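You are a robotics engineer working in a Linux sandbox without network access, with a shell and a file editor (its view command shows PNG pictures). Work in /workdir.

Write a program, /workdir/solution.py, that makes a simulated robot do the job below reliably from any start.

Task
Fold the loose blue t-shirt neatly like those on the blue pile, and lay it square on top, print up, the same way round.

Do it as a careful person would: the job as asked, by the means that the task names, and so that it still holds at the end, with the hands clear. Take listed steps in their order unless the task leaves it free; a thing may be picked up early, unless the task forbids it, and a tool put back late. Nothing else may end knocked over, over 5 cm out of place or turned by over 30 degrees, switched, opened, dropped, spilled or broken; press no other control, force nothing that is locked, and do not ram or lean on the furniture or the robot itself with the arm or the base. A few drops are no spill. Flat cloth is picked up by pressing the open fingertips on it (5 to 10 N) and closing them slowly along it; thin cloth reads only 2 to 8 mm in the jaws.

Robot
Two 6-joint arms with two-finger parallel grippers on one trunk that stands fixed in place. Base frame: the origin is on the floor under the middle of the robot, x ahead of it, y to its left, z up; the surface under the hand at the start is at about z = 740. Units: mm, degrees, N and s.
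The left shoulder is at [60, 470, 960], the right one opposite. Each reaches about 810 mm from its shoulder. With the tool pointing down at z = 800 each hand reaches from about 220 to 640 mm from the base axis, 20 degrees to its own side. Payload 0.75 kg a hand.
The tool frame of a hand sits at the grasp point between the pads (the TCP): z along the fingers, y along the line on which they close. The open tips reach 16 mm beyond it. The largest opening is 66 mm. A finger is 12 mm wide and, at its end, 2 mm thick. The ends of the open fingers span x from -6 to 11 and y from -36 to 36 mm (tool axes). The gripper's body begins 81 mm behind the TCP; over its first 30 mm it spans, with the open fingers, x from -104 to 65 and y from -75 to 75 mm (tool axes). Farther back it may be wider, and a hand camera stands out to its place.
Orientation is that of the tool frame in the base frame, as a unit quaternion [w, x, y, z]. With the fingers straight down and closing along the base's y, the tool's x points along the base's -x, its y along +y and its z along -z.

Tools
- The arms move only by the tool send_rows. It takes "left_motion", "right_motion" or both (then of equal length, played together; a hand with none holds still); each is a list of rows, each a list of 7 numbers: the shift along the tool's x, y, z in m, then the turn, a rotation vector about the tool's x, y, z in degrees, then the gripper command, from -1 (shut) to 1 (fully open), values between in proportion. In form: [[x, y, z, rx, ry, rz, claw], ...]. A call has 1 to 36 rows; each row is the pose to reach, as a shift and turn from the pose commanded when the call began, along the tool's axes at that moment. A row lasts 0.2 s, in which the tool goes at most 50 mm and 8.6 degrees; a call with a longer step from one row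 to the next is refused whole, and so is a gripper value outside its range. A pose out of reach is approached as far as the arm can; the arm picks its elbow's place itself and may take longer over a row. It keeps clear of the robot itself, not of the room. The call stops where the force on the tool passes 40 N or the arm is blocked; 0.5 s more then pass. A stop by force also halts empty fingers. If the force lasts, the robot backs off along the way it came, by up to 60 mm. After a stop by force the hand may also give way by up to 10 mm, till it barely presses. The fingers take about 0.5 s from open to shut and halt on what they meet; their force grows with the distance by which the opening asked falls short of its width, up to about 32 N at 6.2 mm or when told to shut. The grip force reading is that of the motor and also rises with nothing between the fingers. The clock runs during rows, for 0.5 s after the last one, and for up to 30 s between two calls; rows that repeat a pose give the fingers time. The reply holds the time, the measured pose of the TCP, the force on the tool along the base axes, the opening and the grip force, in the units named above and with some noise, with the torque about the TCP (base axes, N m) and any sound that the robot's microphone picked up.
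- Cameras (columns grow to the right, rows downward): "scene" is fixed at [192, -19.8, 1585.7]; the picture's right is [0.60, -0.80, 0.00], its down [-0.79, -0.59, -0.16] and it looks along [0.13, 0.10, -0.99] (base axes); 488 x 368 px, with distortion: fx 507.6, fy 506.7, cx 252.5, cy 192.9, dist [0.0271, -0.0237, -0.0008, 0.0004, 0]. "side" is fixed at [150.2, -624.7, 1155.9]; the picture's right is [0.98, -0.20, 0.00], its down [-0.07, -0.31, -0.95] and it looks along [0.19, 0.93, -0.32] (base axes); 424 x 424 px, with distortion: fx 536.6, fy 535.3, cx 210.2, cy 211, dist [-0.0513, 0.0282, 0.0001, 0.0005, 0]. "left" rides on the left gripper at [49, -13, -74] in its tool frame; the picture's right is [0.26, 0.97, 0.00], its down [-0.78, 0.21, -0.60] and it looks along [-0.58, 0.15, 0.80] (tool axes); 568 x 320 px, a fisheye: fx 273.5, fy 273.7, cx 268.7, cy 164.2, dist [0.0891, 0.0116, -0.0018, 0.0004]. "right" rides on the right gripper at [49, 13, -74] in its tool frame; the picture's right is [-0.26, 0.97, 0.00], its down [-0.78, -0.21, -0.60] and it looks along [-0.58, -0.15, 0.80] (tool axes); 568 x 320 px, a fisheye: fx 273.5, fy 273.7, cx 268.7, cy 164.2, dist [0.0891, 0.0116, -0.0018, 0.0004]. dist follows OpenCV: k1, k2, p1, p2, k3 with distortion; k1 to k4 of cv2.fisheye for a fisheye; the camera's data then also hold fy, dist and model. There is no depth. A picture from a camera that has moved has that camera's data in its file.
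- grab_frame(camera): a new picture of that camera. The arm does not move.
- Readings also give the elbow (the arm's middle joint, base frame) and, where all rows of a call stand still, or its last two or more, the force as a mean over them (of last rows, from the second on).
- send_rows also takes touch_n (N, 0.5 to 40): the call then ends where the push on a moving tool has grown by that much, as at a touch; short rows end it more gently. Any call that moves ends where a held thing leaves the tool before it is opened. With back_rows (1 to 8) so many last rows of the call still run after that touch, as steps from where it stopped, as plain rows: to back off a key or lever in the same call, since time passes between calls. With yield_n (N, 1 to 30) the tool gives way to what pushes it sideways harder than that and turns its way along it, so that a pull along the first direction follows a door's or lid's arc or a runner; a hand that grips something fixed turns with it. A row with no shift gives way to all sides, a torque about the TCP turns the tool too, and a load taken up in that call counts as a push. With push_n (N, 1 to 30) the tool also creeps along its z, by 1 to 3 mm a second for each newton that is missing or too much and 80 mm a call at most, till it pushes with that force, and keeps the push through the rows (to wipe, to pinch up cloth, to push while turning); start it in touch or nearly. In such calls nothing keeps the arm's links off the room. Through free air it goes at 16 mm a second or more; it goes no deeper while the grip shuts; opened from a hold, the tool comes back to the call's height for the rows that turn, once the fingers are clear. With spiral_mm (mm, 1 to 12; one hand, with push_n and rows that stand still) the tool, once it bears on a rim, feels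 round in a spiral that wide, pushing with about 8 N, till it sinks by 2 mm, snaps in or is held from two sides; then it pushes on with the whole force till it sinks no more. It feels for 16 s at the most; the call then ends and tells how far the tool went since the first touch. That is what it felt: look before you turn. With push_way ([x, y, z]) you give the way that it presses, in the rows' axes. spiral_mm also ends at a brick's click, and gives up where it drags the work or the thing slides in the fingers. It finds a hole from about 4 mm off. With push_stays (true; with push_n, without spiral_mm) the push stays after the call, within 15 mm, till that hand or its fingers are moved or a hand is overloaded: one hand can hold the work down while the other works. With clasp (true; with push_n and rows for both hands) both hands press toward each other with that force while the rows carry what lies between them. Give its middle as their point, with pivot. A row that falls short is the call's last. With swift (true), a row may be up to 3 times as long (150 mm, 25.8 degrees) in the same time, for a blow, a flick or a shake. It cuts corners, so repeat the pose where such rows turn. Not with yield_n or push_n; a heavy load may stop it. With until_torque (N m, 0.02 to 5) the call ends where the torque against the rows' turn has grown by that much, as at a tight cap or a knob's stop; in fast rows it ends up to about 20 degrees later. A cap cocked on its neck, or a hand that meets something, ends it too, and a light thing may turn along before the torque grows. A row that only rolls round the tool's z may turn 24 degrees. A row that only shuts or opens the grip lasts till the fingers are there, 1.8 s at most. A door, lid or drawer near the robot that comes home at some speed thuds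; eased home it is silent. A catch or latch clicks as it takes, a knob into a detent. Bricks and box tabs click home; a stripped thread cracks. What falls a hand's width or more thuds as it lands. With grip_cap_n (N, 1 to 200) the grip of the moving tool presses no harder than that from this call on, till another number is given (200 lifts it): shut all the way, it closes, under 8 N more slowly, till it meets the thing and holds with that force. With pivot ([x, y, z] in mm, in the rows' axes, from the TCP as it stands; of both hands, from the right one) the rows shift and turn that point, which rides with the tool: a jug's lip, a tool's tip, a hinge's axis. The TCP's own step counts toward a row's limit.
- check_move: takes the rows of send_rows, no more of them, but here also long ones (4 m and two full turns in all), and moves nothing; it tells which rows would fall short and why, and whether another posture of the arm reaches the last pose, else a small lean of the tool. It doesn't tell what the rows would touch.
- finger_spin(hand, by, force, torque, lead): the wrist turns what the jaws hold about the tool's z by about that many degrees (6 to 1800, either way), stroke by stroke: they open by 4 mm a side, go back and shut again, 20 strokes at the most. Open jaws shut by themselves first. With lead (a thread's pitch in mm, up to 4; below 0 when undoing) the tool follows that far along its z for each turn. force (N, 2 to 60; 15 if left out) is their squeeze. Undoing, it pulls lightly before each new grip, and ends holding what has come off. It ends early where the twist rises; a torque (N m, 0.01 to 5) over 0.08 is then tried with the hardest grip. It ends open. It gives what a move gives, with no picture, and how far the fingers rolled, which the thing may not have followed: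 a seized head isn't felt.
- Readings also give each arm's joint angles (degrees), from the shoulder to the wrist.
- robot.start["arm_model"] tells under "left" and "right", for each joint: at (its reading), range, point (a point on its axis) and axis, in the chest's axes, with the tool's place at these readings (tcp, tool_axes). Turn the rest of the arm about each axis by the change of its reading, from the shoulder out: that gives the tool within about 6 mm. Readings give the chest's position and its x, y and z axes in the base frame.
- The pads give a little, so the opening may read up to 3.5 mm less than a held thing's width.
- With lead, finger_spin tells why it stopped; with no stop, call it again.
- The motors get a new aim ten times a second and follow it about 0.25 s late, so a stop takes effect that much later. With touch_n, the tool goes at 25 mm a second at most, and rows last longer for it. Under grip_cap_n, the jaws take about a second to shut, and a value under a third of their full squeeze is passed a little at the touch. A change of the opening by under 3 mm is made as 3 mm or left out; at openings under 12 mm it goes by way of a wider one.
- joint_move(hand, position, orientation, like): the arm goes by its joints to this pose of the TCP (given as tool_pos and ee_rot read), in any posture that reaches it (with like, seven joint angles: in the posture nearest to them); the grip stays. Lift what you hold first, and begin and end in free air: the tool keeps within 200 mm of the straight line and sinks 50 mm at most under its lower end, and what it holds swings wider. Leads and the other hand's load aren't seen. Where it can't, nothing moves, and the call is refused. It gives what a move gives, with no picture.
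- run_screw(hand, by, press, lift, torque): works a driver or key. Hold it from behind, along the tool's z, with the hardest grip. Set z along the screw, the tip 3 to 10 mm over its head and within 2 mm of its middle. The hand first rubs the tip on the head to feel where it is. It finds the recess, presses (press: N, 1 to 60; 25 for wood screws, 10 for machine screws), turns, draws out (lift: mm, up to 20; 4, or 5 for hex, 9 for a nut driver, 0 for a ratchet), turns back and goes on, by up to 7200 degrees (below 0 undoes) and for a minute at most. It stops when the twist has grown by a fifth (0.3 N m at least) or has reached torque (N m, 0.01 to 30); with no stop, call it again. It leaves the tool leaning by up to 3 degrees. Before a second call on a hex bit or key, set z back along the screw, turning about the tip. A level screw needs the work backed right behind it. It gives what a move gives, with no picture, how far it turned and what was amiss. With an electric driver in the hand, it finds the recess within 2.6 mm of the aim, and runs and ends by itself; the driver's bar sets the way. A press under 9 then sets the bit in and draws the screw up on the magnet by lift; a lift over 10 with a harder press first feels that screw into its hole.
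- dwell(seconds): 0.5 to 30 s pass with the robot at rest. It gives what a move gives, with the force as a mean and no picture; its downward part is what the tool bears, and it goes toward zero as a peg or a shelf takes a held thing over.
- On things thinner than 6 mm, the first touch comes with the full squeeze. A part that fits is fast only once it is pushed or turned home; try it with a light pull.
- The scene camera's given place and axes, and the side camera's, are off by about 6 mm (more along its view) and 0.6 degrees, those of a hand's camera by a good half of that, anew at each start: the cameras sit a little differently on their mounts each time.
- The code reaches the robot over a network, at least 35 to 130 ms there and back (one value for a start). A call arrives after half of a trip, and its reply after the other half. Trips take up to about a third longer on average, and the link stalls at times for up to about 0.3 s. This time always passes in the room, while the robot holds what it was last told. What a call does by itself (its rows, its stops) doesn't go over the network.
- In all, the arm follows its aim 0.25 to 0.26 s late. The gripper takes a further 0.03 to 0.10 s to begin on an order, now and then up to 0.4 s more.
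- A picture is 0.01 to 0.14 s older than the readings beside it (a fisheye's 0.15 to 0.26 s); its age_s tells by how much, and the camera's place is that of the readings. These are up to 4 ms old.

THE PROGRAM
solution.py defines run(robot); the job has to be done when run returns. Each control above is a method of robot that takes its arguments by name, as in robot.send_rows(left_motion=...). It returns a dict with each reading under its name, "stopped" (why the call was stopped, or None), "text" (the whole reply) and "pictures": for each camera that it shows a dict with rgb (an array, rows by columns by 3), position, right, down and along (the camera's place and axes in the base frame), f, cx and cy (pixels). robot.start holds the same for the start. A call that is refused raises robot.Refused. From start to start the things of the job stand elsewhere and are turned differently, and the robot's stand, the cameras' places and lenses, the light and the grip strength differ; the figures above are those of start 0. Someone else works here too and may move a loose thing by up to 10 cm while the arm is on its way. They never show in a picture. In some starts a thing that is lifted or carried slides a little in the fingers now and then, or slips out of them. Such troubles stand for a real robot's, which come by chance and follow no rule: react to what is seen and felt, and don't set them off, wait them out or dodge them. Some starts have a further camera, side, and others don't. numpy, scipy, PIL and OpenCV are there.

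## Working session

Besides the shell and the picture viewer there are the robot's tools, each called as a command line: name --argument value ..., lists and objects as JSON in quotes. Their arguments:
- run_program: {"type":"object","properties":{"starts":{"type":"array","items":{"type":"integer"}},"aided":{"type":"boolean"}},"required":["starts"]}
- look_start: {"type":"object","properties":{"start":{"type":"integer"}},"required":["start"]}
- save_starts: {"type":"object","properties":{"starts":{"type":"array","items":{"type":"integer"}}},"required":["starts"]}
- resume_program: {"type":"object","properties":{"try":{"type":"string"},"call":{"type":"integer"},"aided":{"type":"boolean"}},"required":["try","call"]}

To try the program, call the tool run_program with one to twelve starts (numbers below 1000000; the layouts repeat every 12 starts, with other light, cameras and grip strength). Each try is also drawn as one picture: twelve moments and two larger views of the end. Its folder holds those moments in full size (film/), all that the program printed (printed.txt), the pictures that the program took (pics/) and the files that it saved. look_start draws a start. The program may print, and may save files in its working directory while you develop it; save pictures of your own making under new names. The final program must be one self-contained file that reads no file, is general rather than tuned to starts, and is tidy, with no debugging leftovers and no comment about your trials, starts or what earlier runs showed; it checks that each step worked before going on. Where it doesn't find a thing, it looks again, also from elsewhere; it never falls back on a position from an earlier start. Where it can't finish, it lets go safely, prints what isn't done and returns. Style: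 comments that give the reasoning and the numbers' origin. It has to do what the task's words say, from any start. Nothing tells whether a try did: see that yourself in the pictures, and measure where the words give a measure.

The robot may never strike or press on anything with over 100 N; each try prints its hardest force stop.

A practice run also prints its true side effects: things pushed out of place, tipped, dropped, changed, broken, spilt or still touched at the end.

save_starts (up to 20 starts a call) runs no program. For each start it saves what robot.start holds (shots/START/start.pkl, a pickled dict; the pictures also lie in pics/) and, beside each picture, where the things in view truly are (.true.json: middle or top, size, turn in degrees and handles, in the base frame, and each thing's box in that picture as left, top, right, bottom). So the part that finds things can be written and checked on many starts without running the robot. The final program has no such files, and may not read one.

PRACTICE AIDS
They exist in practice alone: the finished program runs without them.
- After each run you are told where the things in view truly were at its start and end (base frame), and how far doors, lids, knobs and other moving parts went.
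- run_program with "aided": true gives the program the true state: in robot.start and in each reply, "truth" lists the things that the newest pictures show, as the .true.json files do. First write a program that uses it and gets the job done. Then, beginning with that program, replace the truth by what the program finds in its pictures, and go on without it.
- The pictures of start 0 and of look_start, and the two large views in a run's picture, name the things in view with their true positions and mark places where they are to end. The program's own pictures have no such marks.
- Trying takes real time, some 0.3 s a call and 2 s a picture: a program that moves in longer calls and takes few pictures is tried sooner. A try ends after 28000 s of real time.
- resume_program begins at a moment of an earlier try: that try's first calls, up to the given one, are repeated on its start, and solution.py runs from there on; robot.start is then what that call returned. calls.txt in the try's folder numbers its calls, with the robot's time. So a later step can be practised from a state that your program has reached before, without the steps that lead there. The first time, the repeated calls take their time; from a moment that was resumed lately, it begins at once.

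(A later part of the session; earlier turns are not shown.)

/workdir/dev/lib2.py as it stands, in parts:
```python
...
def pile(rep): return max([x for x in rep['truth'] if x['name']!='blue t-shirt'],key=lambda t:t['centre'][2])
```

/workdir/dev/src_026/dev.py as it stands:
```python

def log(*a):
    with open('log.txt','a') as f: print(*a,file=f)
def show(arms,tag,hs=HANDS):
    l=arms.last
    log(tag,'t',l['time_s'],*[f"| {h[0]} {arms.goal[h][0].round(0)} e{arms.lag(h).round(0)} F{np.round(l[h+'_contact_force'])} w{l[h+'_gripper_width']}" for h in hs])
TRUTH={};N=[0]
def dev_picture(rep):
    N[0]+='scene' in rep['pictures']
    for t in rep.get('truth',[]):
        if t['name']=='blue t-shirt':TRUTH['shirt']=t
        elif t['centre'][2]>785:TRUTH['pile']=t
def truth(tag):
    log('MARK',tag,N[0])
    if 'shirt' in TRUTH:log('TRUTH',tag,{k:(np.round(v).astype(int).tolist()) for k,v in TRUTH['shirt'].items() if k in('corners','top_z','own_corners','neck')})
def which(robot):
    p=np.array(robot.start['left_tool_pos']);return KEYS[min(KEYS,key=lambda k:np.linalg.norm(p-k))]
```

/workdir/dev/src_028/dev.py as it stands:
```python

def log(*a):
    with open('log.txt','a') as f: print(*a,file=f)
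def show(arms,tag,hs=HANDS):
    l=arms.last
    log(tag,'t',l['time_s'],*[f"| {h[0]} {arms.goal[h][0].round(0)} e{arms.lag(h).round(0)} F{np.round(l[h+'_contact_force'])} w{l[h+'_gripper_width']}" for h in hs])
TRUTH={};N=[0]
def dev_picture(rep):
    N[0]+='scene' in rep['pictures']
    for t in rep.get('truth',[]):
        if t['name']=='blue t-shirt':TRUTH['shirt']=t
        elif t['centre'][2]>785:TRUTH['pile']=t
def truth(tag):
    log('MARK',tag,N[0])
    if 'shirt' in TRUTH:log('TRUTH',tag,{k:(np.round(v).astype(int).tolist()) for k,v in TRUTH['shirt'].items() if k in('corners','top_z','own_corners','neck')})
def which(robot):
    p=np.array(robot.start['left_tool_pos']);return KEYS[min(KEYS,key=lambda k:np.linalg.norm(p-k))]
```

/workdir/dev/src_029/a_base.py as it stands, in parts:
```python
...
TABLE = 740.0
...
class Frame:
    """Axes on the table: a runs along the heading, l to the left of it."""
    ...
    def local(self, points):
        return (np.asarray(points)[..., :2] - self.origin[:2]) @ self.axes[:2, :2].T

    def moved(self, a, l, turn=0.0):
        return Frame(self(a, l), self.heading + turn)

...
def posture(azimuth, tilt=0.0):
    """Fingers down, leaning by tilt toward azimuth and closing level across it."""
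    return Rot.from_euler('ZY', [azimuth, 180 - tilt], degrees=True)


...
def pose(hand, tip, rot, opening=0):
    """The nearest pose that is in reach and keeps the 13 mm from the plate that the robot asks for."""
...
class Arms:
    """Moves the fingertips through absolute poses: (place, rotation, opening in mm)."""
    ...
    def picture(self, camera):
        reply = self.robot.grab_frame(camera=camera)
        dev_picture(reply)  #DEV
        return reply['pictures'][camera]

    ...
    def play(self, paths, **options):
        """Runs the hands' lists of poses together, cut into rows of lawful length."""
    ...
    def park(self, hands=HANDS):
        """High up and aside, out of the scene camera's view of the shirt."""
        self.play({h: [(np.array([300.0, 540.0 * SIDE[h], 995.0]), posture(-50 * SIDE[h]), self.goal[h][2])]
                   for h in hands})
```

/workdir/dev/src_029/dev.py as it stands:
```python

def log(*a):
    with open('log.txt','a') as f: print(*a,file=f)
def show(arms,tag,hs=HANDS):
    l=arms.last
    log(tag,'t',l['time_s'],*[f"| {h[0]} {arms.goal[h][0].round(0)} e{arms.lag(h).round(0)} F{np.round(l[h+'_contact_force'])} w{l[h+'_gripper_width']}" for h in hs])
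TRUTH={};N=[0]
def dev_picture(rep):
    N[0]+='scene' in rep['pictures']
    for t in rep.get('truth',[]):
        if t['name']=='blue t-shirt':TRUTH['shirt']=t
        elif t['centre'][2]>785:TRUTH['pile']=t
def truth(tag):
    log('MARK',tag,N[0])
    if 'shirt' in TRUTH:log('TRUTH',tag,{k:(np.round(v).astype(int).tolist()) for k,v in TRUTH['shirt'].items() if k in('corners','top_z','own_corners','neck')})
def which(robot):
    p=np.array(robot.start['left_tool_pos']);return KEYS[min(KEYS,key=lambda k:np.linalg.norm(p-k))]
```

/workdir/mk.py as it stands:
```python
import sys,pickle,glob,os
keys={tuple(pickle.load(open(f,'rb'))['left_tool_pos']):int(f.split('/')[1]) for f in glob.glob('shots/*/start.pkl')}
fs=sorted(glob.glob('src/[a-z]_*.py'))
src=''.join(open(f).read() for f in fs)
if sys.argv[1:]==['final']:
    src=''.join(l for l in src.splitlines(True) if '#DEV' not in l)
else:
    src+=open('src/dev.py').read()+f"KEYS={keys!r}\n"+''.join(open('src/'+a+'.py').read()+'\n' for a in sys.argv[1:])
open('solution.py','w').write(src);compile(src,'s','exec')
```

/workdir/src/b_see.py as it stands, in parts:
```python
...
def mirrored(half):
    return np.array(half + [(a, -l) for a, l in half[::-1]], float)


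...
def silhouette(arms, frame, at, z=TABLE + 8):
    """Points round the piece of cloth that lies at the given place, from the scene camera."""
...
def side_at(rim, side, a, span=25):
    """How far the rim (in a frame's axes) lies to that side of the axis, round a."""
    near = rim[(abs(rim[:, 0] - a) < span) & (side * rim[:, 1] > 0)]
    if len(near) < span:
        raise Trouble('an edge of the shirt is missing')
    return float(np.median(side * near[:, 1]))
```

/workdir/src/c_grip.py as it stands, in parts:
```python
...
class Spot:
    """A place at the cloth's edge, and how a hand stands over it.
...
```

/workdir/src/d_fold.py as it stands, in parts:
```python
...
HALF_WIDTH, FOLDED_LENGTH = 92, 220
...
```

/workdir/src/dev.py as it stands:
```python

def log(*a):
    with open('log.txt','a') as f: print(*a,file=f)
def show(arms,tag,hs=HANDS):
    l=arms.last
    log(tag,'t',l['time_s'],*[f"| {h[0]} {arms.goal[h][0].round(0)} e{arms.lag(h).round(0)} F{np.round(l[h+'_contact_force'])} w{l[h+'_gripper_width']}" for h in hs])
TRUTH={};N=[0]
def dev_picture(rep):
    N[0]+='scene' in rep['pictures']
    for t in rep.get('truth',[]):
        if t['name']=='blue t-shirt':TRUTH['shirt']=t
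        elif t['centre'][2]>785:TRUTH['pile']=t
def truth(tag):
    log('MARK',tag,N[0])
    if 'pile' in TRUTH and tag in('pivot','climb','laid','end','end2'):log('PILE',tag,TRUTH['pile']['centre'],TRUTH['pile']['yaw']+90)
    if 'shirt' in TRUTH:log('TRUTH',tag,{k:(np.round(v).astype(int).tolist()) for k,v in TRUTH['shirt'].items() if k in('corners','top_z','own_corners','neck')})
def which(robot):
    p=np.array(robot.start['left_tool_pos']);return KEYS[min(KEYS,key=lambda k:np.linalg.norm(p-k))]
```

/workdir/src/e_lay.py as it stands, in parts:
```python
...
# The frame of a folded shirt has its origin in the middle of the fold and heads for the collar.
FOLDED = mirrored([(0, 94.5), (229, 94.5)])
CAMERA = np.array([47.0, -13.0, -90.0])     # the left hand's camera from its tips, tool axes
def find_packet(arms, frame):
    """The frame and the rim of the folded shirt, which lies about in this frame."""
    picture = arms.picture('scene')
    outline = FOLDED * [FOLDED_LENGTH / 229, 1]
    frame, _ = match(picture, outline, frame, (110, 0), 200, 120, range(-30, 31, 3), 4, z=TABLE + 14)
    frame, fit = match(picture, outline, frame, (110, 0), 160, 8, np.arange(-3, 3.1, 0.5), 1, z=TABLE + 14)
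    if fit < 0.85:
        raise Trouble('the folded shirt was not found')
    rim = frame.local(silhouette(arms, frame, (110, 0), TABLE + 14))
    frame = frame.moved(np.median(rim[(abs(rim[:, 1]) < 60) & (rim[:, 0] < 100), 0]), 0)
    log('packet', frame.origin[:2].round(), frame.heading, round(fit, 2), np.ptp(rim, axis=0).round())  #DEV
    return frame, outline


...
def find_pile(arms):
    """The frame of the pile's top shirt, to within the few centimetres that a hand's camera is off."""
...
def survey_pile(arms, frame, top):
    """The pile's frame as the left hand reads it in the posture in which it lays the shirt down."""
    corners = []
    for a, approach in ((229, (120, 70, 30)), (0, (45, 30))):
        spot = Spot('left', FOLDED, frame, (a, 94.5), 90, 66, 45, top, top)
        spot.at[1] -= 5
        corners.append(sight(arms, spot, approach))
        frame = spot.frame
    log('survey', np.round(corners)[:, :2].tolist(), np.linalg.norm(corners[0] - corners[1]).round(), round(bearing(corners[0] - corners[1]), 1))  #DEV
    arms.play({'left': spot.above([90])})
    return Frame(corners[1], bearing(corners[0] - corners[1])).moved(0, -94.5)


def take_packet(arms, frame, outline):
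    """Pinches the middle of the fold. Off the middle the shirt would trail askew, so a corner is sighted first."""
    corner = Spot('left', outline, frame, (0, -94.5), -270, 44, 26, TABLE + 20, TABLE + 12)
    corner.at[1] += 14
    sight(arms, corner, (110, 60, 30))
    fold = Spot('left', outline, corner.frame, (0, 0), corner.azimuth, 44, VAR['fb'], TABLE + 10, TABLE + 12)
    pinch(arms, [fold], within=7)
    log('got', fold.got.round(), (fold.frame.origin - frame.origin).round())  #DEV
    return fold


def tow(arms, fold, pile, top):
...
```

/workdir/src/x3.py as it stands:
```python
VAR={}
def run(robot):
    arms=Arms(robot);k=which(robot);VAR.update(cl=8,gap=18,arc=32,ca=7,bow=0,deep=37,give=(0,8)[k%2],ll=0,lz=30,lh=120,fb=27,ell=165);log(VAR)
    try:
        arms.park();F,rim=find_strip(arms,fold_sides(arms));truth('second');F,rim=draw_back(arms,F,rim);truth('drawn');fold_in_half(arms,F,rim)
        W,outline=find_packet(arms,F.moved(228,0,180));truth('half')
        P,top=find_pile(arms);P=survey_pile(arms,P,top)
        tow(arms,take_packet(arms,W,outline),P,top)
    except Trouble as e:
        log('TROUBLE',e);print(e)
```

```bash
cd /workdir && cat mm.py tm.py pv.py lg.sh hv.py; cat runs/030_start0/log.txt | tail -30; cat runs/030_start0/calls.txt | tail -30; ls runs/030_start0/pics | tail -12
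```

```text
# usage: mm.py cols scale run:cams:lo:hi ...
import sys,glob,cv2,numpy as np,os
cols=int(sys.argv[1]);sc=float(sys.argv[2]);fs=[]
for a in sys.argv[3:]:
    r,cams,lo,hi=(a.split(':')+['0','9999'])[:4] if a.count(':')<3 else a.split(':')
    for d in sorted(glob.glob(f'/workdir/runs/{r}')):
        fs+=[f for f in sorted(glob.glob(d+'/pics/*.png')) if os.path.basename(f)[:-4].split('_')[1] in cams.split(',') and int(lo)<=int(os.path.basename(f).split('_')[0])<=int(hi)]
w,h=int(568*sc),int(330*sc)
C=np.zeros((h*((len(fs)+cols-1)//cols),w*cols,3),np.uint8)
for k,f in enumerate(fs):
    im=cv2.imread(f);s=min(w/im.shape[1],h/im.shape[0]);im=cv2.resize(im,(int(im.shape[1]*s),int(im.shape[0]*s)),interpolation=cv2.INTER_AREA if s<1 else cv2.INTER_CUBIC)
    cv2.putText(im,f.split('/')[-3].split('start')[-1]+':'+os.path.basename(f)[:-4],(3,14),0,0.45,(0,255,255),1)
    C[k//cols*h:k//cols*h+im.shape[0],k%cols*w:k%cols*w+im.shape[1]]=im
cv2.imwrite('/workdir/m.png',C);print(len(fs),C.shape)
# usage: tm.py run marks(comma) scale cols xr yr [z]: the scene picture last taken before each mark
import sys,glob,os;from geo import *
sc=float(sys.argv[3]);cols=int(sys.argv[4]);xr=eval(sys.argv[5]);yr=eval(sys.argv[6]);z=float(sys.argv[7]) if sys.argv[7:] else 748;ims=[]
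for m in sys.argv[2].split(','):
  for r in sorted(glob.glob(f'/workdir/runs/{sys.argv[1]}*'),key=lambda r:int(r.split('start')[1])):
    fs=sorted(glob.glob(r+'/pics/*scene.png'));t,_,o=m.partition('-')
    n=[int(l.split()[2]) for l in open(r+'/log.txt') if l.startswith('MARK '+t+' ')]
    if n:
        f=fs[n[-1]-int(o or 0)];im=top(loadpic(f),z,xr,yr,sc);cv2.putText(im,r.split('start')[1]+' '+os.path.basename(f)[:3],(3,14),0,0.45,(0,255,255),1);ims.append(im)
while len(ims)%cols:ims.append(ims[0]*0)
cv2.imwrite('/workdir/m.png',np.vstack([np.hstack(ims[i:i+cols]) for i in range(0,len(ims),cols)]))
# packet views in the strip's last frame: first landing, last landing, released
import glob,cv2,numpy as np,re,sys
from geo import *
exec(open('src/a_base.py').read());exec(open('src/b_see.py').read())
ims=[]
for r in sorted(sum((glob.glob(f'runs/{q}*') for q in sys.argv[1].split(',')),[]),key=lambda r:(r[:8],int(r.split('start')[1]))):
    L=open(r+'/log.txt').read()
    if 'MARK half' not in L:continue
    x,y,h=map(float,re.findall(r'strip \[ *(\S+) +(\S+) *\] (\S+)',L)[-1]);F=Frame((x,y),h)
    sc=sorted(glob.glob(r+'/pics/*scene.png'));n=[int(v) for v in re.findall(r'MARK land (\d+)',L)];col=[]
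    for i in ((n[0],n[-1]) if len(sys.argv)<4 else ())+(int(re.findall(r'MARK half (\d+)',L)[-1]),):
        p=loadpic(sc[i]);im=np.ascontiguousarray(plan_view(p,np.ascontiguousarray(p['rgb'][:,:,::-1]),F.moved(110,0),752,140,1)[0][::-1,::-1])
        for a in(0,220):im[250-a,::6]=(0,255,255)
        for l in(-94,94):im[::6,140-l]=(0,255,255)
        cv2.putText(im,r[5:8]+' '+r.split('start')[1],(3,14),0,0.45,(0,255,255),1);col.append(im)
    ims.append(np.vstack(col))
c=int(sys.argv[2])
while len(ims)%c:ims.append(ims[0]*0)
cv2.imwrite('m.png',np.vstack([np.hstack(ims[i:i+c]) for i in range(0,len(ims),c)]))
for d in $(ls -d runs/$1_* | sort -t t -k3 -n); do echo == ${d##*start}; grep -E "${2:-lies|^first|strip|TROUBLE|SHORT|MISS|STOP|fold |^pull}" $d/log.txt | sed 's/np.float64//g;s/array//g' | cut -c1-${3:-150}; done
# scene pictures before (offsets) the FIRST occurrence of a mark
import sys,glob,os;from geo import *
sc=float(sys.argv[3]);cols=int(sys.argv[4]);xr=eval(sys.argv[5]);yr=eval(sys.argv[6]);ims=[]
for m in sys.argv[2].split(','):
  for r in sorted(sum((glob.glob(f'/workdir/runs/{q}*') for q in sys.argv[1].split(',')),[]),key=lambda r:(r[:17],int(r.split('start')[1]))):
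    fs=sorted(glob.glob(r+'/pics/*scene.png'));t,_,o=m.partition('-')
    n=[int(l.split()[2]) for l in open(r+'/log.txt') if l.startswith('MARK '+t+' ')]
    if n:
        f=fs[n[0]-int(o or 0)];im=top(loadpic(f),748,xr,yr,sc);cv2.putText(im,r.split('start')[1]+' '+os.path.basename(f)[:3],(3,14),0,0.45,(0,255,255),1);ims.append(im)
while len(ims)%cols:ims.append(ims[0]*0)
cv2.imwrite('/workdir/m.png',np.vstack([np.hstack(ims[i:i+cols]) for i in range(0,len(ims),cols)]))
MARK land 10
TRUTH land {'corners': [[215, -117, 742], [426, -111, 756], [421, 78, 749], [201, 54, 753]], 'top_z': 818, 'own_corners': [[215, -53, 749], [206, 47, 749], [370, 17, 745], [370, -73, 749]], 'neck': [269, -20, 802]}
  inside left 31 15 taken 3 tip [83. 89.]
  inside right 55 -8 taken 10 tip [ 71. -84.]
  fold [222.2 217.6] 126 hem 9.5 aside -11.7
land t 85.9 | l [275.  75. 774.] e[-4. -2. -5.] F[ 7. -9. -7.] w3.5 | r [ 276. -105.  774.] e[1. 0. 4.] F[-5. -4.  3.] w2.0
MARK land 11
TRUTH land {'corners': [[215, -117, 742], [421, -111, 752], [422, 78, 744], [200, 58, 749]], 'top_z': 808, 'own_corners': [[214, -53, 748], [206, 48, 747], [369, 17, 745], [368, -73, 749]], 'neck': [260, -9, 793]}
  inside left 46 7 taken 3 tip [ 73. 102.]
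  inside right 55 0 taken 10 tip [ 68. -75.]
  fold [221.2 217.6] 90 hem 9.5 aside -3.8
land t 87.4 | l [273.  79. 774.] e[-3. -2. -4.] F[ 8. -9. -7.] w3.5 | r [ 276. -101.  774.] e[0. 1. 4.] F[-5. -4.  4.] w2.0
MARK land 12
TRUTH land {'corners': [[215, -117, 742], [421, -109, 757], [422, 78, 744], [200, 63, 757]], 'top_z': 809, 'own_corners': [[214, -53, 748], [206, 49, 747], [367, 19, 745], [368, -72, 749]], 'neck': [258, -5, 794]}
  inside left 46 7 taken 3 tip [ 71. 106.]
  inside right 55 4 taken 10 tip [ 67. -71.]
  fold [220.5 216. ] 98 hem 9.5 aside -1.8
packet [431. -24.] 181.80399512952954 0.93 [225. 223.]
MARK half 14
TRUTH half {'corners': [[215, -117, 742], [423, -111, 750], [421, 78, 745], [201, 61, 758]], 'top_z': 784, 'own_corners': [[214, -53, 747], [206, 48, 747], [368, 18, 745], [369, -73, 749]], 'neck': [238, -15, 746]}
pile? (380, 460) [362. 436.] 12.0 0.89
pile [364. 433.] 7.0 0.85
  look left [ -2. -31.] -2 0.99 lag [-0. -3.  2.] tilt 0.0 az 90.0 rise 0
  look left [ 0. -3.] -2 0.94 lag [-3. -5. -6.] tilt 0.0 az 90.0 rise 0
  look left [23. 15.] -8 0.94 lag [ 2. -4.  2.] tilt 0.0 az 90.0 rise 0
  look left [2. 5.] -8 0.91 lag [-4. -5. -2.] tilt 0.0 az 90.0 rise 0
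survey [[464.0, 508.0], [262.0, 500.0]] 202.0 2.2
SHORT ['left hand out of reach, approached as far as the arm can: row 7 (row 7: joint 6 at its end (1 is at the shoulder); short by 7.0 mm and 2.0 degrees)'] {'left': (array([424.,  56., 790.]), np.float64(0.0), array([-105.,  301.,   95.]))}
  look left [0. 0.] 0 0.0 lag [0. 0. 0.] tilt 0.0 az -270.0 rise 0
TROUBLE the cloth is not where it was seen
66 84.4 s send_rows
67 84.5 s grab_frame
68 84.6 s grab_frame
69 84.7 s grab_frame
70 85.9 s send_rows
71 86.0 s grab_frame
72 86.1 s grab_frame
73 86.2 s grab_frame
74 87.4 s send_rows
75 87.5 s grab_frame
76 87.6 s grab_frame
77 87.7 s grab_frame
78 90.3 s send_rows
79 91.5 s send_rows
80 93.9 s send_rows
81 93.9 s grab_frame
82 94.1 s grab_frame
83 98.4 s send_rows
84 98.5 s grab_frame
85 100.9 s send_rows
86 101.0 s grab_frame
87 101.8 s send_rows
88 101.9 s grab_frame
89 103.7 s send_rows
90 103.8 s grab_frame
91 104.6 s send_rows
92 104.7 s grab_frame
93 105.8 s send_rows
94 107.7 s send_rows
95 107.8 s grab_frame
097_left.json
097_left.png
100_left.json
100_left.png
102_left.json
102_left.png
104_left.json
104_left.png
106_left.json
106_left.png
110_left.json
110_left.png
```

View /workdir/m.png

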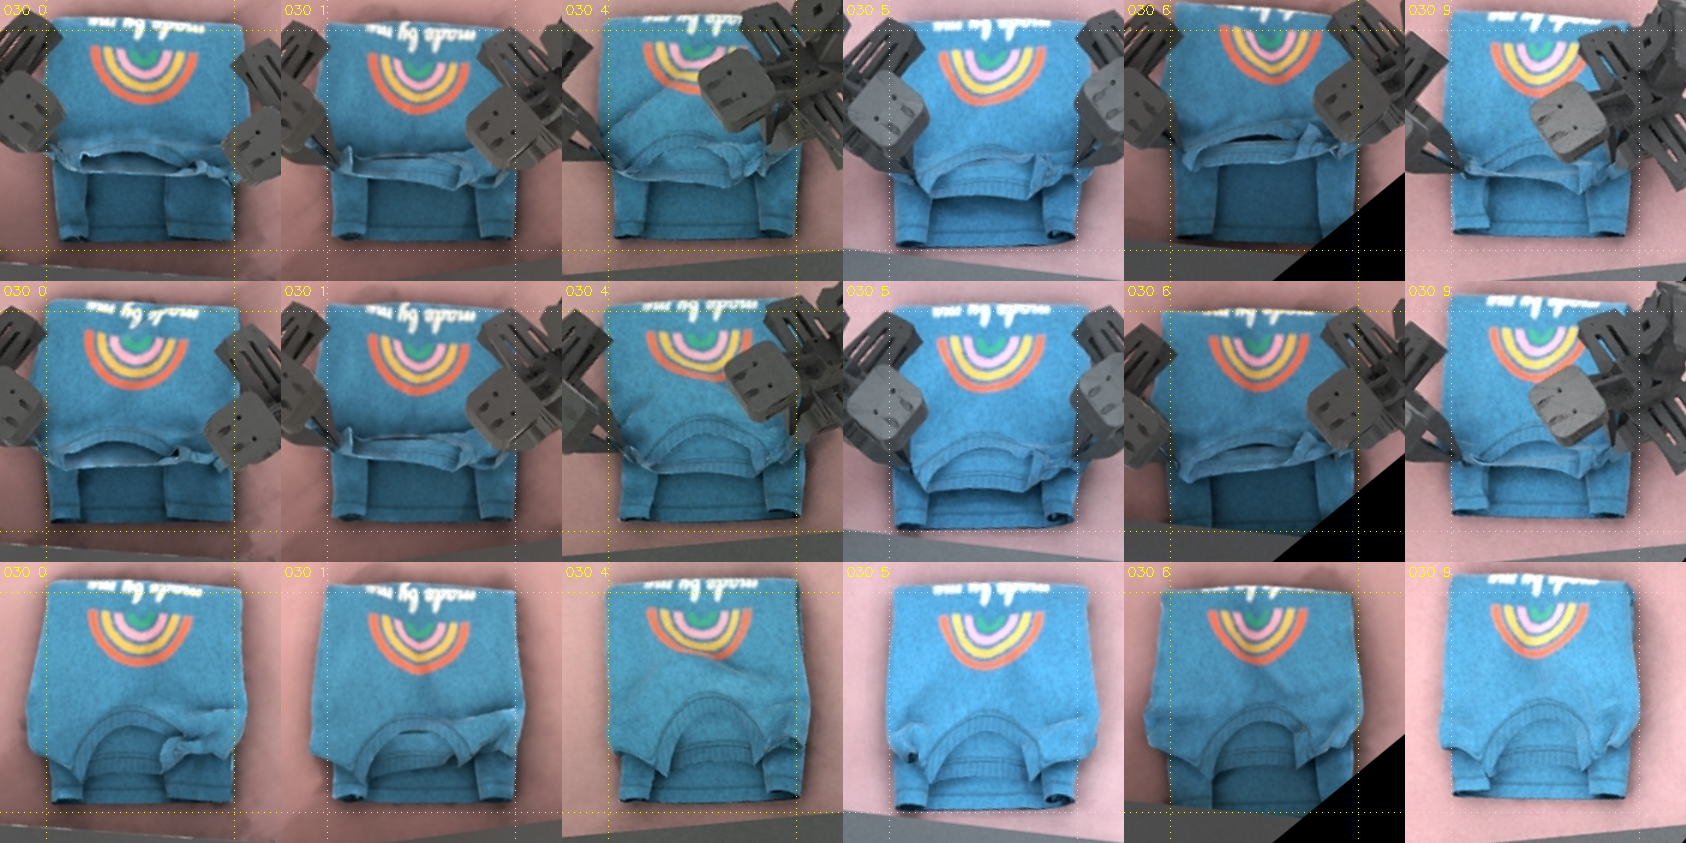

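```bash
cd /workdir && python mm.py 3 1 "030_start0:left:97:110" "030_start4:left:90:130" && ls runs/030_start4/pics | tail; tail -12 runs/030_start4/log.txt
```

```text
9 (990, 1704, 3)
086_scene.json
086_scene.png
088_left.json
088_left.png
091_left.json
091_left.png
093_left.json
093_left.png
095_left.json
095_left.png
  inside left 55 -7 taken 9 tip [82. 69.]
  inside right 55 3 taken 14 tip [  79. -101.]
  fold [217.8 219.5] 142 hem 10.5 aside 5.2
packet [434.  40.] 176.22621299703005 0.96 [227. 207.]
MARK half 14
TRUTH half {'corners': [[426, -62, 752], [436, 127, 745], [219, 135, 745], [208, -45, 753]], 'top_z': 782, 'own_corners': [[217, -34, 747], [226, 121, 746], [359, 80, 762], [351, -54, 752]], 'neck': [253, 37, 746]}
pile? (380, 460) [344. 442.] -12.0 0.93
pile [346. 443.] -17.0 0.9
  look left [-25.  17.] 12 0.95 lag [ 1. -3.  3.] tilt 0.0 az 90.0 rise 0
  look left [-7. 11.] 10 0.93 lag [ 1. -2. -7.] tilt 0.0 az 90.0 rise 0
  look left [0. 0.] 0 0.0 lag [ 2. -2.  1.] tilt 0.0 az 90.0 rise 0
TROUBLE the cloth is not where it was seen
```

View /workdir/m.png

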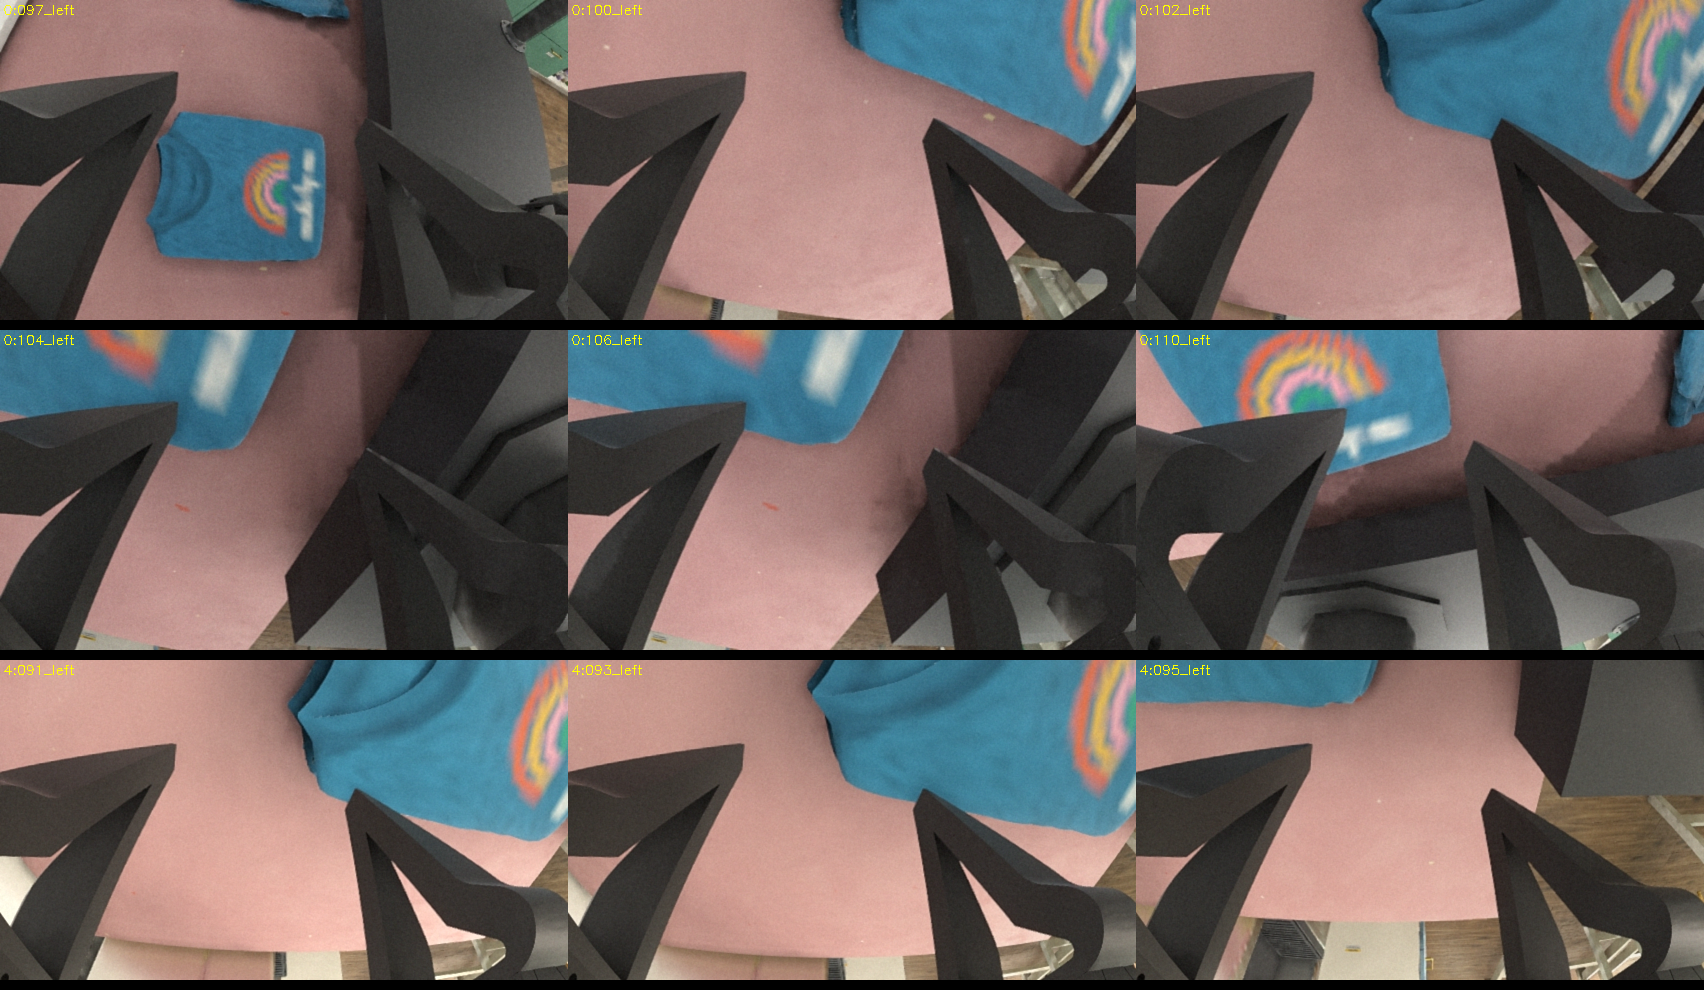

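```bash
cd /workdir && ls runs/030_start0 runs/030_start0/film; ls runs/030_start0/pics | grep -c side; python - <<'E'
import json,glob
f=sorted(glob.glob('shots/0/pics/*.true.json')+glob.glob('shots/0/*.true.json'));print(f)
for g in f[:4]:
    print(g);print(json.dumps(json.load(open(g)))[:1500])
E
cat runs/030_start0/printed.txt | tail -5
```

```text
runs/030_start0:
calls.txt
film
film.png
log.txt
pics
printed.txt
solution.py

runs/030_start0/film:
00_0s.png
01_15s.png
02_17s.png
03_22s.png
04_37s.png
05_47s.png
06_58s.png
07_72s.png
08_85s.png
09_94s.png
10_94s.png
11_108s.png
2
['shots/0/pics/000_left.true.json', 'shots/0/pics/000_right.true.json', 'shots/0/pics/000_scene.true.json', 'shots/0/pics/000_side.true.json']
shots/0/pics/000_left.true.json
{"time_s": 0.0, "things": [{"name": "blue t-shirt", "centre": [457.0, -1.0, 742.0], "corners": [[304.0, -242.0, 742.0], [657.0, -192.0, 743.0], [469.0, 276.0, 743.0], [180.0, 67.0, 742.0]], "top_z": 748.0, "own_corners": [[304.0, -242.0, 742.0], [180.0, 67.0, 742.0], [469.0, 276.0, 743.0], [657.0, -192.0, 743.0]], "lies_open": 1.0, "neck": [645.0, 75.0, 742.0], "box": [-34, -106, 337, 235]}, {"name": "folded blue t-shirt", "centre": [363.0, 419.0, 792.0], "size": [189.0, 229.0, 21.0], "yaw": -88.0, "tilt": 0, "foot_top_z": [782.0, 802.0], "box": [391, 25, 536, 190]}, {"name": "folded blue t-shirt", "centre": [376.0, 420.0, 771.0], "size": [189.0, 229.0, 21.0], "yaw": -87.0, "tilt": 0, "foot_top_z": [758.0, 783.0], "box": [384, 29, 449, 136]}, {"name": "folded blue t-shirt", "centre": [369.0, 423.0, 750.0], "size": [189.0, 229.0, 21.0], "yaw": -90.0, "tilt": 0, "foot_top_z": [738.0, 762.0], "box": [378, 22, 460, 133]}]}
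shots/0/pics/000_right.true.json
{"time_s": 0.0, "things": [{"name": "blue t-shirt", "centre": [457.0, -1.0, 742.0], "corners": [[304.0, -242.0, 742.0], [657.0, -192.0, 743.0], [469.0, 276.0, 743.0], [180.0, 67.0, 742.0]], "top_z": 748.0, "own_corners": [[304.0, -242.0, 742.0], [180.0, 67.0, 742.0], [469.0, 276.0, 743.0], [657.0, -192.0, 743.0]], "lies_open": 1.0, "neck": [645.0, 75.0, 742.0], "box": [207, -129, 542, 203]}, {"name": "folded blue t-shirt", "centre": [363.0, 419.0, 792.0], "size": [189.0, 229.0, 21.0], "yaw": -88.0, "tilt": 0, "foot_top_z": [782.0, 802.0], "box": [544, -49, 614, 80]}, {"name": "folded blue t-shirt", "centre": [376.0, 420.0, 771.0], "size": [189.0, 229.0, 21.0], "yaw": -87.0, "tilt": 0, "foot_top_z": [758.0, 783.0], "box": [523, -81, 614, 82]}, {"name": "folded blue t-shirt", "centre": [369.0, 423.0, 750.0], "size": [189.0, 229.0, 21.0], "yaw": -90.0, "tilt": 0, "foot_top_z": [738.0, 762.0], "box": [513, -92, 613, 72]}]}
shots/0/pics/000_scene.true.json
{"time_s": 0.0, "things": [{"name": "blue t-shirt", "centre": [457.0, -1.0, 742.0], "corners": [[304.0, -242.0, 742.0], [657.0, -192.0, 743.0], [469.0, 276.0, 743.0], [180.0, 67.0, 742.0]], "top_z": 748.0, "own_corners": [[304.0, -242.0, 742.0], [180.0, 67.0, 742.0], [469.0, 276.0, 743.0], [657.0, -192.0, 743.0]], "lies_open": 1.0, "neck": [645.0, 75.0, 742.0], "box": [212, 19, 506, 304]}, {"name": "folded blue t-shirt", "centre": [363.0, 419.0, 792.0], "size": [189.0, 229.0, 21.0], "yaw": -88.0, "tilt": 0, "foot_top_z": [782.0, 802.0], "box": [35, 31, 151, 108]}, {"name": "folded blue t-shirt", "centre": [376.0, 420.0, 771.0], "size": [189.0, 229.0, 21.0], "yaw": -87.0, "tilt": 0, "foot_top_z": [758.0, 783.0], "box": [114, 63, 159, 110]}, {"name": "folded blue t-shirt", "centre": [369.0, 423.0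, 750.0], "size": [189.0, 229.0, 21.0], "yaw": -90.0, "tilt": 0, "foot_top_z": [738.0, 762.0], "box": [47, 54, 170, 115]}]}
shots/0/pics/000_side.true.json
{"time_s": 0.0, "things": [{"name": "blue t-shirt", "centre": [457.0, -1.0, 742.0], "corners": [[304.0, -242.0, 742.0], [657.0, -192.0, 743.0], [469.0, 276.0, 743.0], [180.0, 67.0, 742.0]], "top_z": 748.0, "own_corners": [[304.0, -242.0, 742.0], [180.0, 67.0, 742.0], [469.0, 276.0, 743.0], [657.0, -192.0, 743.0]], "lies_open": 1.0, "neck": [645.0, 75.0, 742.0], "box": [140, 256, 427, 427]}, {"name": "folded blue t-shirt", "centre": [363.0, 419.0, 792.0], "size": [189.0, 229.0, 21.0], "yaw": -88.0, "tilt": 0, "foot_top_z": [782.0, 802.0], "box": [155, 195, 267, 233]}, {"name": "folded blue t-shirt", "centre": [376.0, 420.0, 771.0], "size": [189.0, 229.0, 21.0], "yaw": -87.0, "tilt": 0, "foot_top_z": [758.0, 783.0], "box": [158, 222, 269, 243]}, {"name": "folded blue t-shirt", "centre": [369.0, 423.0, 750.0], "size": [189.0, 229.0, 21.0], "yaw": -90.0, "tilt": 0, "foot_top_z": [738.0, 762.0], "box": [155, 220, 262, 251]}]}
the cloth is not where it was seen
```

View /workdir/runs/030_start0/film.png

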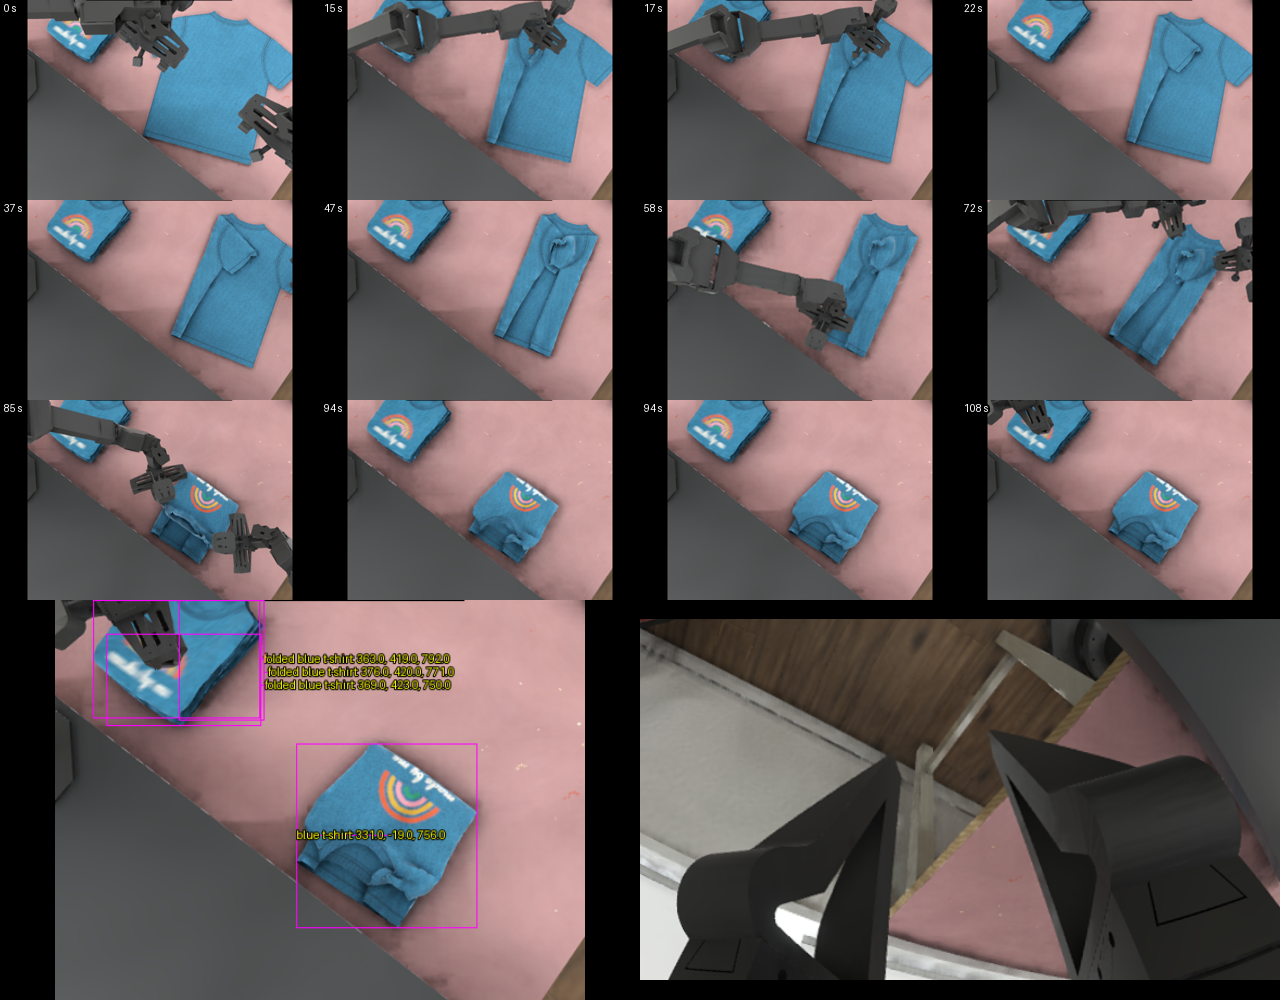

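```bash
cd /workdir && python - <<'E'
s=open('src/e_lay.py').read()
s=s.replace("""FOLDED = mirrored([(0, 94.5), (229, 94.5)])""","""FOLDED = mirrored([(0, 94.5), (205, 94.5), (217, 68), (229, 53), (218, 25), (215, 0)])
PACKET = mirrored([(0, 94.5), (FOLDED_LENGTH, 94.5)])""")
s=s.replace("""    outline = FOLDED * [FOLDED_LENGTH / 229, 1]
""","""    outline = PACKET
""")
s=s.replace("""    rim = frame.local(silhouette(arms, frame, (110, 0), TABLE + 14))
    frame = frame.moved(np.median(rim[(abs(rim[:, 1]) < 60) & (rim[:, 0] < 100), 0]), 0)
    log('packet', frame.origin[:2].round(), frame.heading, round(fit, 2), np.ptp(rim, axis=0).round())  #DEV
    return frame, outline""","""    points = silhouette(arms, frame, (110, 0), TABLE + 14)
    rim = frame.local(points)
    frame = frame.moved(np.median(rim[(abs(rim[:, 1]) < 60) & (rim[:, 0] < 100), 0]), 0)
    log('packet', frame.origin[:2].round(), frame.heading, round(fit, 2), np.ptp(rim, axis=0).round())  #DEV
    return frame, frame.local(points)""")
s=s.replace("((229, (120, 70, 30)), (0, (45, 30)))","((205, (120, 70, 30)), (0, (45, 30)))")
s=s.replace("""    corner = Spot('left', outline, frame, (0, -94.5), -270, 44, 26, TABLE + 20, TABLE + 12)
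    corner.at[1] += 14
""","""    # The wrist has to go the long way round from where it looked at the pile.
    arms.play({'left': [pose('left', frame(0, -200, TABLE + 200), posture(0), 44)]})
    corner = Spot('left', outline, frame, (0, -side_at(outline, -1, 40)), -270, 44, 26, TABLE + 20, TABLE + 12)
    corner.at[1] += 14
""")
open('src/e_lay.py','w').write(s)
open('src/x5.py','w').write('''VAR={}
def run(robot):
    arms=Arms(robot);VAR.update(fb=27,ell=165);log(VAR)
    try:
        W,outline=find_packet(arms,Frame((440,0),180));truth('half')
        P,top=find_pile(arms);P=survey_pile(arms,P,top)
        tow(arms,take_packet(arms,W,outline),P,top)
        arms.park();arms.picture('scene');truth('end2')
    except Trouble as e:
        log('TROUBLE',e);print(e)
''')
E
python mk.py x5; for k in 0 1 4 5 6 9; do echo $k; grep -n "grab_frame" runs/030_start$k/calls.txt | tail -12 | head -0; python - <<E
L=open('runs/030_start$k/calls.txt').read().split('\n')
for i in range(len(L)-4):
    if all('send_rows' in L[i+j] for j in range(3)) and 'grab' in L[i+3] and 'grab' in L[i+4]: last=L[i+2]
print(last)
E
done
```

```text
0
80 93.9 s send_rows
1
57 76.5 s send_rows
4
73 88.6 s send_rows
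5
79 94.0 s send_rows
6
80 96.2 s send_rows
9
70 81.8 s send_rows
```

resume_program --try "030_start0" --call 80 --aided true

```text
start 0: the program ran to its end; ended at 127 s after 34 calls; force stops 0; side effects: print tee is still touched; picture: runs/031_start0/film.png
truly, at the start (base frame, mm): blue t-shirt middle [457.0, -1.0, 742.0], its own corners (two of the hem, then the upper outer ends) [[304.0, -242.0, 742.0], [180.0, 67.0, 742.0], [469.0, 276.0, 743.0], [657.0, -192.0, 743.0]], the middle of its top edge [645.0, 75.0, 742.0], 100% lying open; folded blue t-shirt middle [363.0, 419.0, 792.0], turned -88.0 degrees; folded blue t-shirt middle [376.0, 420.0, 771.0], turned -87.0 degrees; folded blue t-shirt middle [369.0, 423.0, 750.0], turned -90.0 degrees
truly, at the end (base frame, mm): blue t-shirt middle [347.0, -60.0, 755.0], its own corners (two of the hem, then the upper outer ends) [[225.0, -44.0, 747.0], [258.0, 51.0, 747.0], [394.0, -41.0, 745.0], [363.0, -120.0, 749.0]], the middle of its top edge [261.0, -18.0, 746.0], 29% lying open
the cloth is not where it was seen
```

```bash
cd /workdir && ls runs | tail -2; d=$(ls -d runs/031*); cat $d/log.txt | sed 's/np.float64//g;s/array//g' | cut -c1-260
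```

```text
030_start9
031_start0
{'fb': 27, 'ell': 165}
packet [431. -20.] 183.0 0.93 [225. 222.]
MARK half 2
TRUTH half {'corners': [[215, -117, 742], [423, -111, 750], [421, 78, 745], [201, 61, 758]], 'top_z': 784, 'own_corners': [[214, -53, 747], [206, 48, 747], [368, 18, 745], [369, -73, 749]], 'neck': [238, -15, 746]}
pile? (380, 460) [362. 436.] 12.0 0.9
pile [366. 434.] 8.0 0.88
  look left [ 14. -28.] -4 1.0 lag [4. 5. 5.] tilt 0.0 az 90.0 rise 0
  look left [ 0. -3.] -4 0.99 lag [-1.  3.  1.] tilt 0.0 az 90.0 rise 0
  look left [10. 19.] -10 0.9 lag [5. 3. 3.] tilt 0.0 az 90.0 rise 0
  look left [-4. -3.] -2 0.95 lag [-1.  2. -1.] tilt 0.0 az 90.0 rise 0
survey [[456.0, 509.0], [259.0, 496.0]] 198.0 3.6
  look left [-9.  4.] 4 0.84 lag [ 9.  6. -1.] tilt 0.0 az -270.0 rise 0
  look left [-3. -6.] 12 0.76 lag [ 8.  8. -2.] tilt 6.0 az -270.0 rise 0
down t 117.7 | l [404. -29. 734.] e[11.  3.  8.] F[ 2. -2. 14.] w44.5
  look left [ 10. -31.] 4 0.77 lag [11.  3.  8.] tilt 6.0 az -270.0 rise -8
  miss left [  8. -28.]
down t 120.3 | l [413. -57. 735.] e[12.  5.  9.] F[-2.  4. 14.] w44.5
  look left [  3. -30.] -6 0.75 lag [12.  5.  9.] tilt 18.0 az -270.0 rise -6
  miss left [  1. -31.]
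down t 123.6 | l [414. -88. 734.] e[12.  3. 11.] F[-5.  8. 14.] w44.5
  look left [ -5. -22.] -10 0.8 lag [12.  3. 11.] tilt 28.0 az -270.0 rise -5
  miss left [ -5. -20.]
down t 126.7 | l [ 409. -109.  735.] e[14.  5. 10.] F[-8. 11. 17.] w44.5
  look left [ -6. -22.] -12 0.68 lag [14.  5. 10.] tilt 36.0 az -270.0 rise -5
TROUBLE the cloth is not where it was seen
```

```bash
cd /workdir && python mm.py 3 1 "031_start0:left:0:999"
```

```text
11 (1320, 1704, 3)
```

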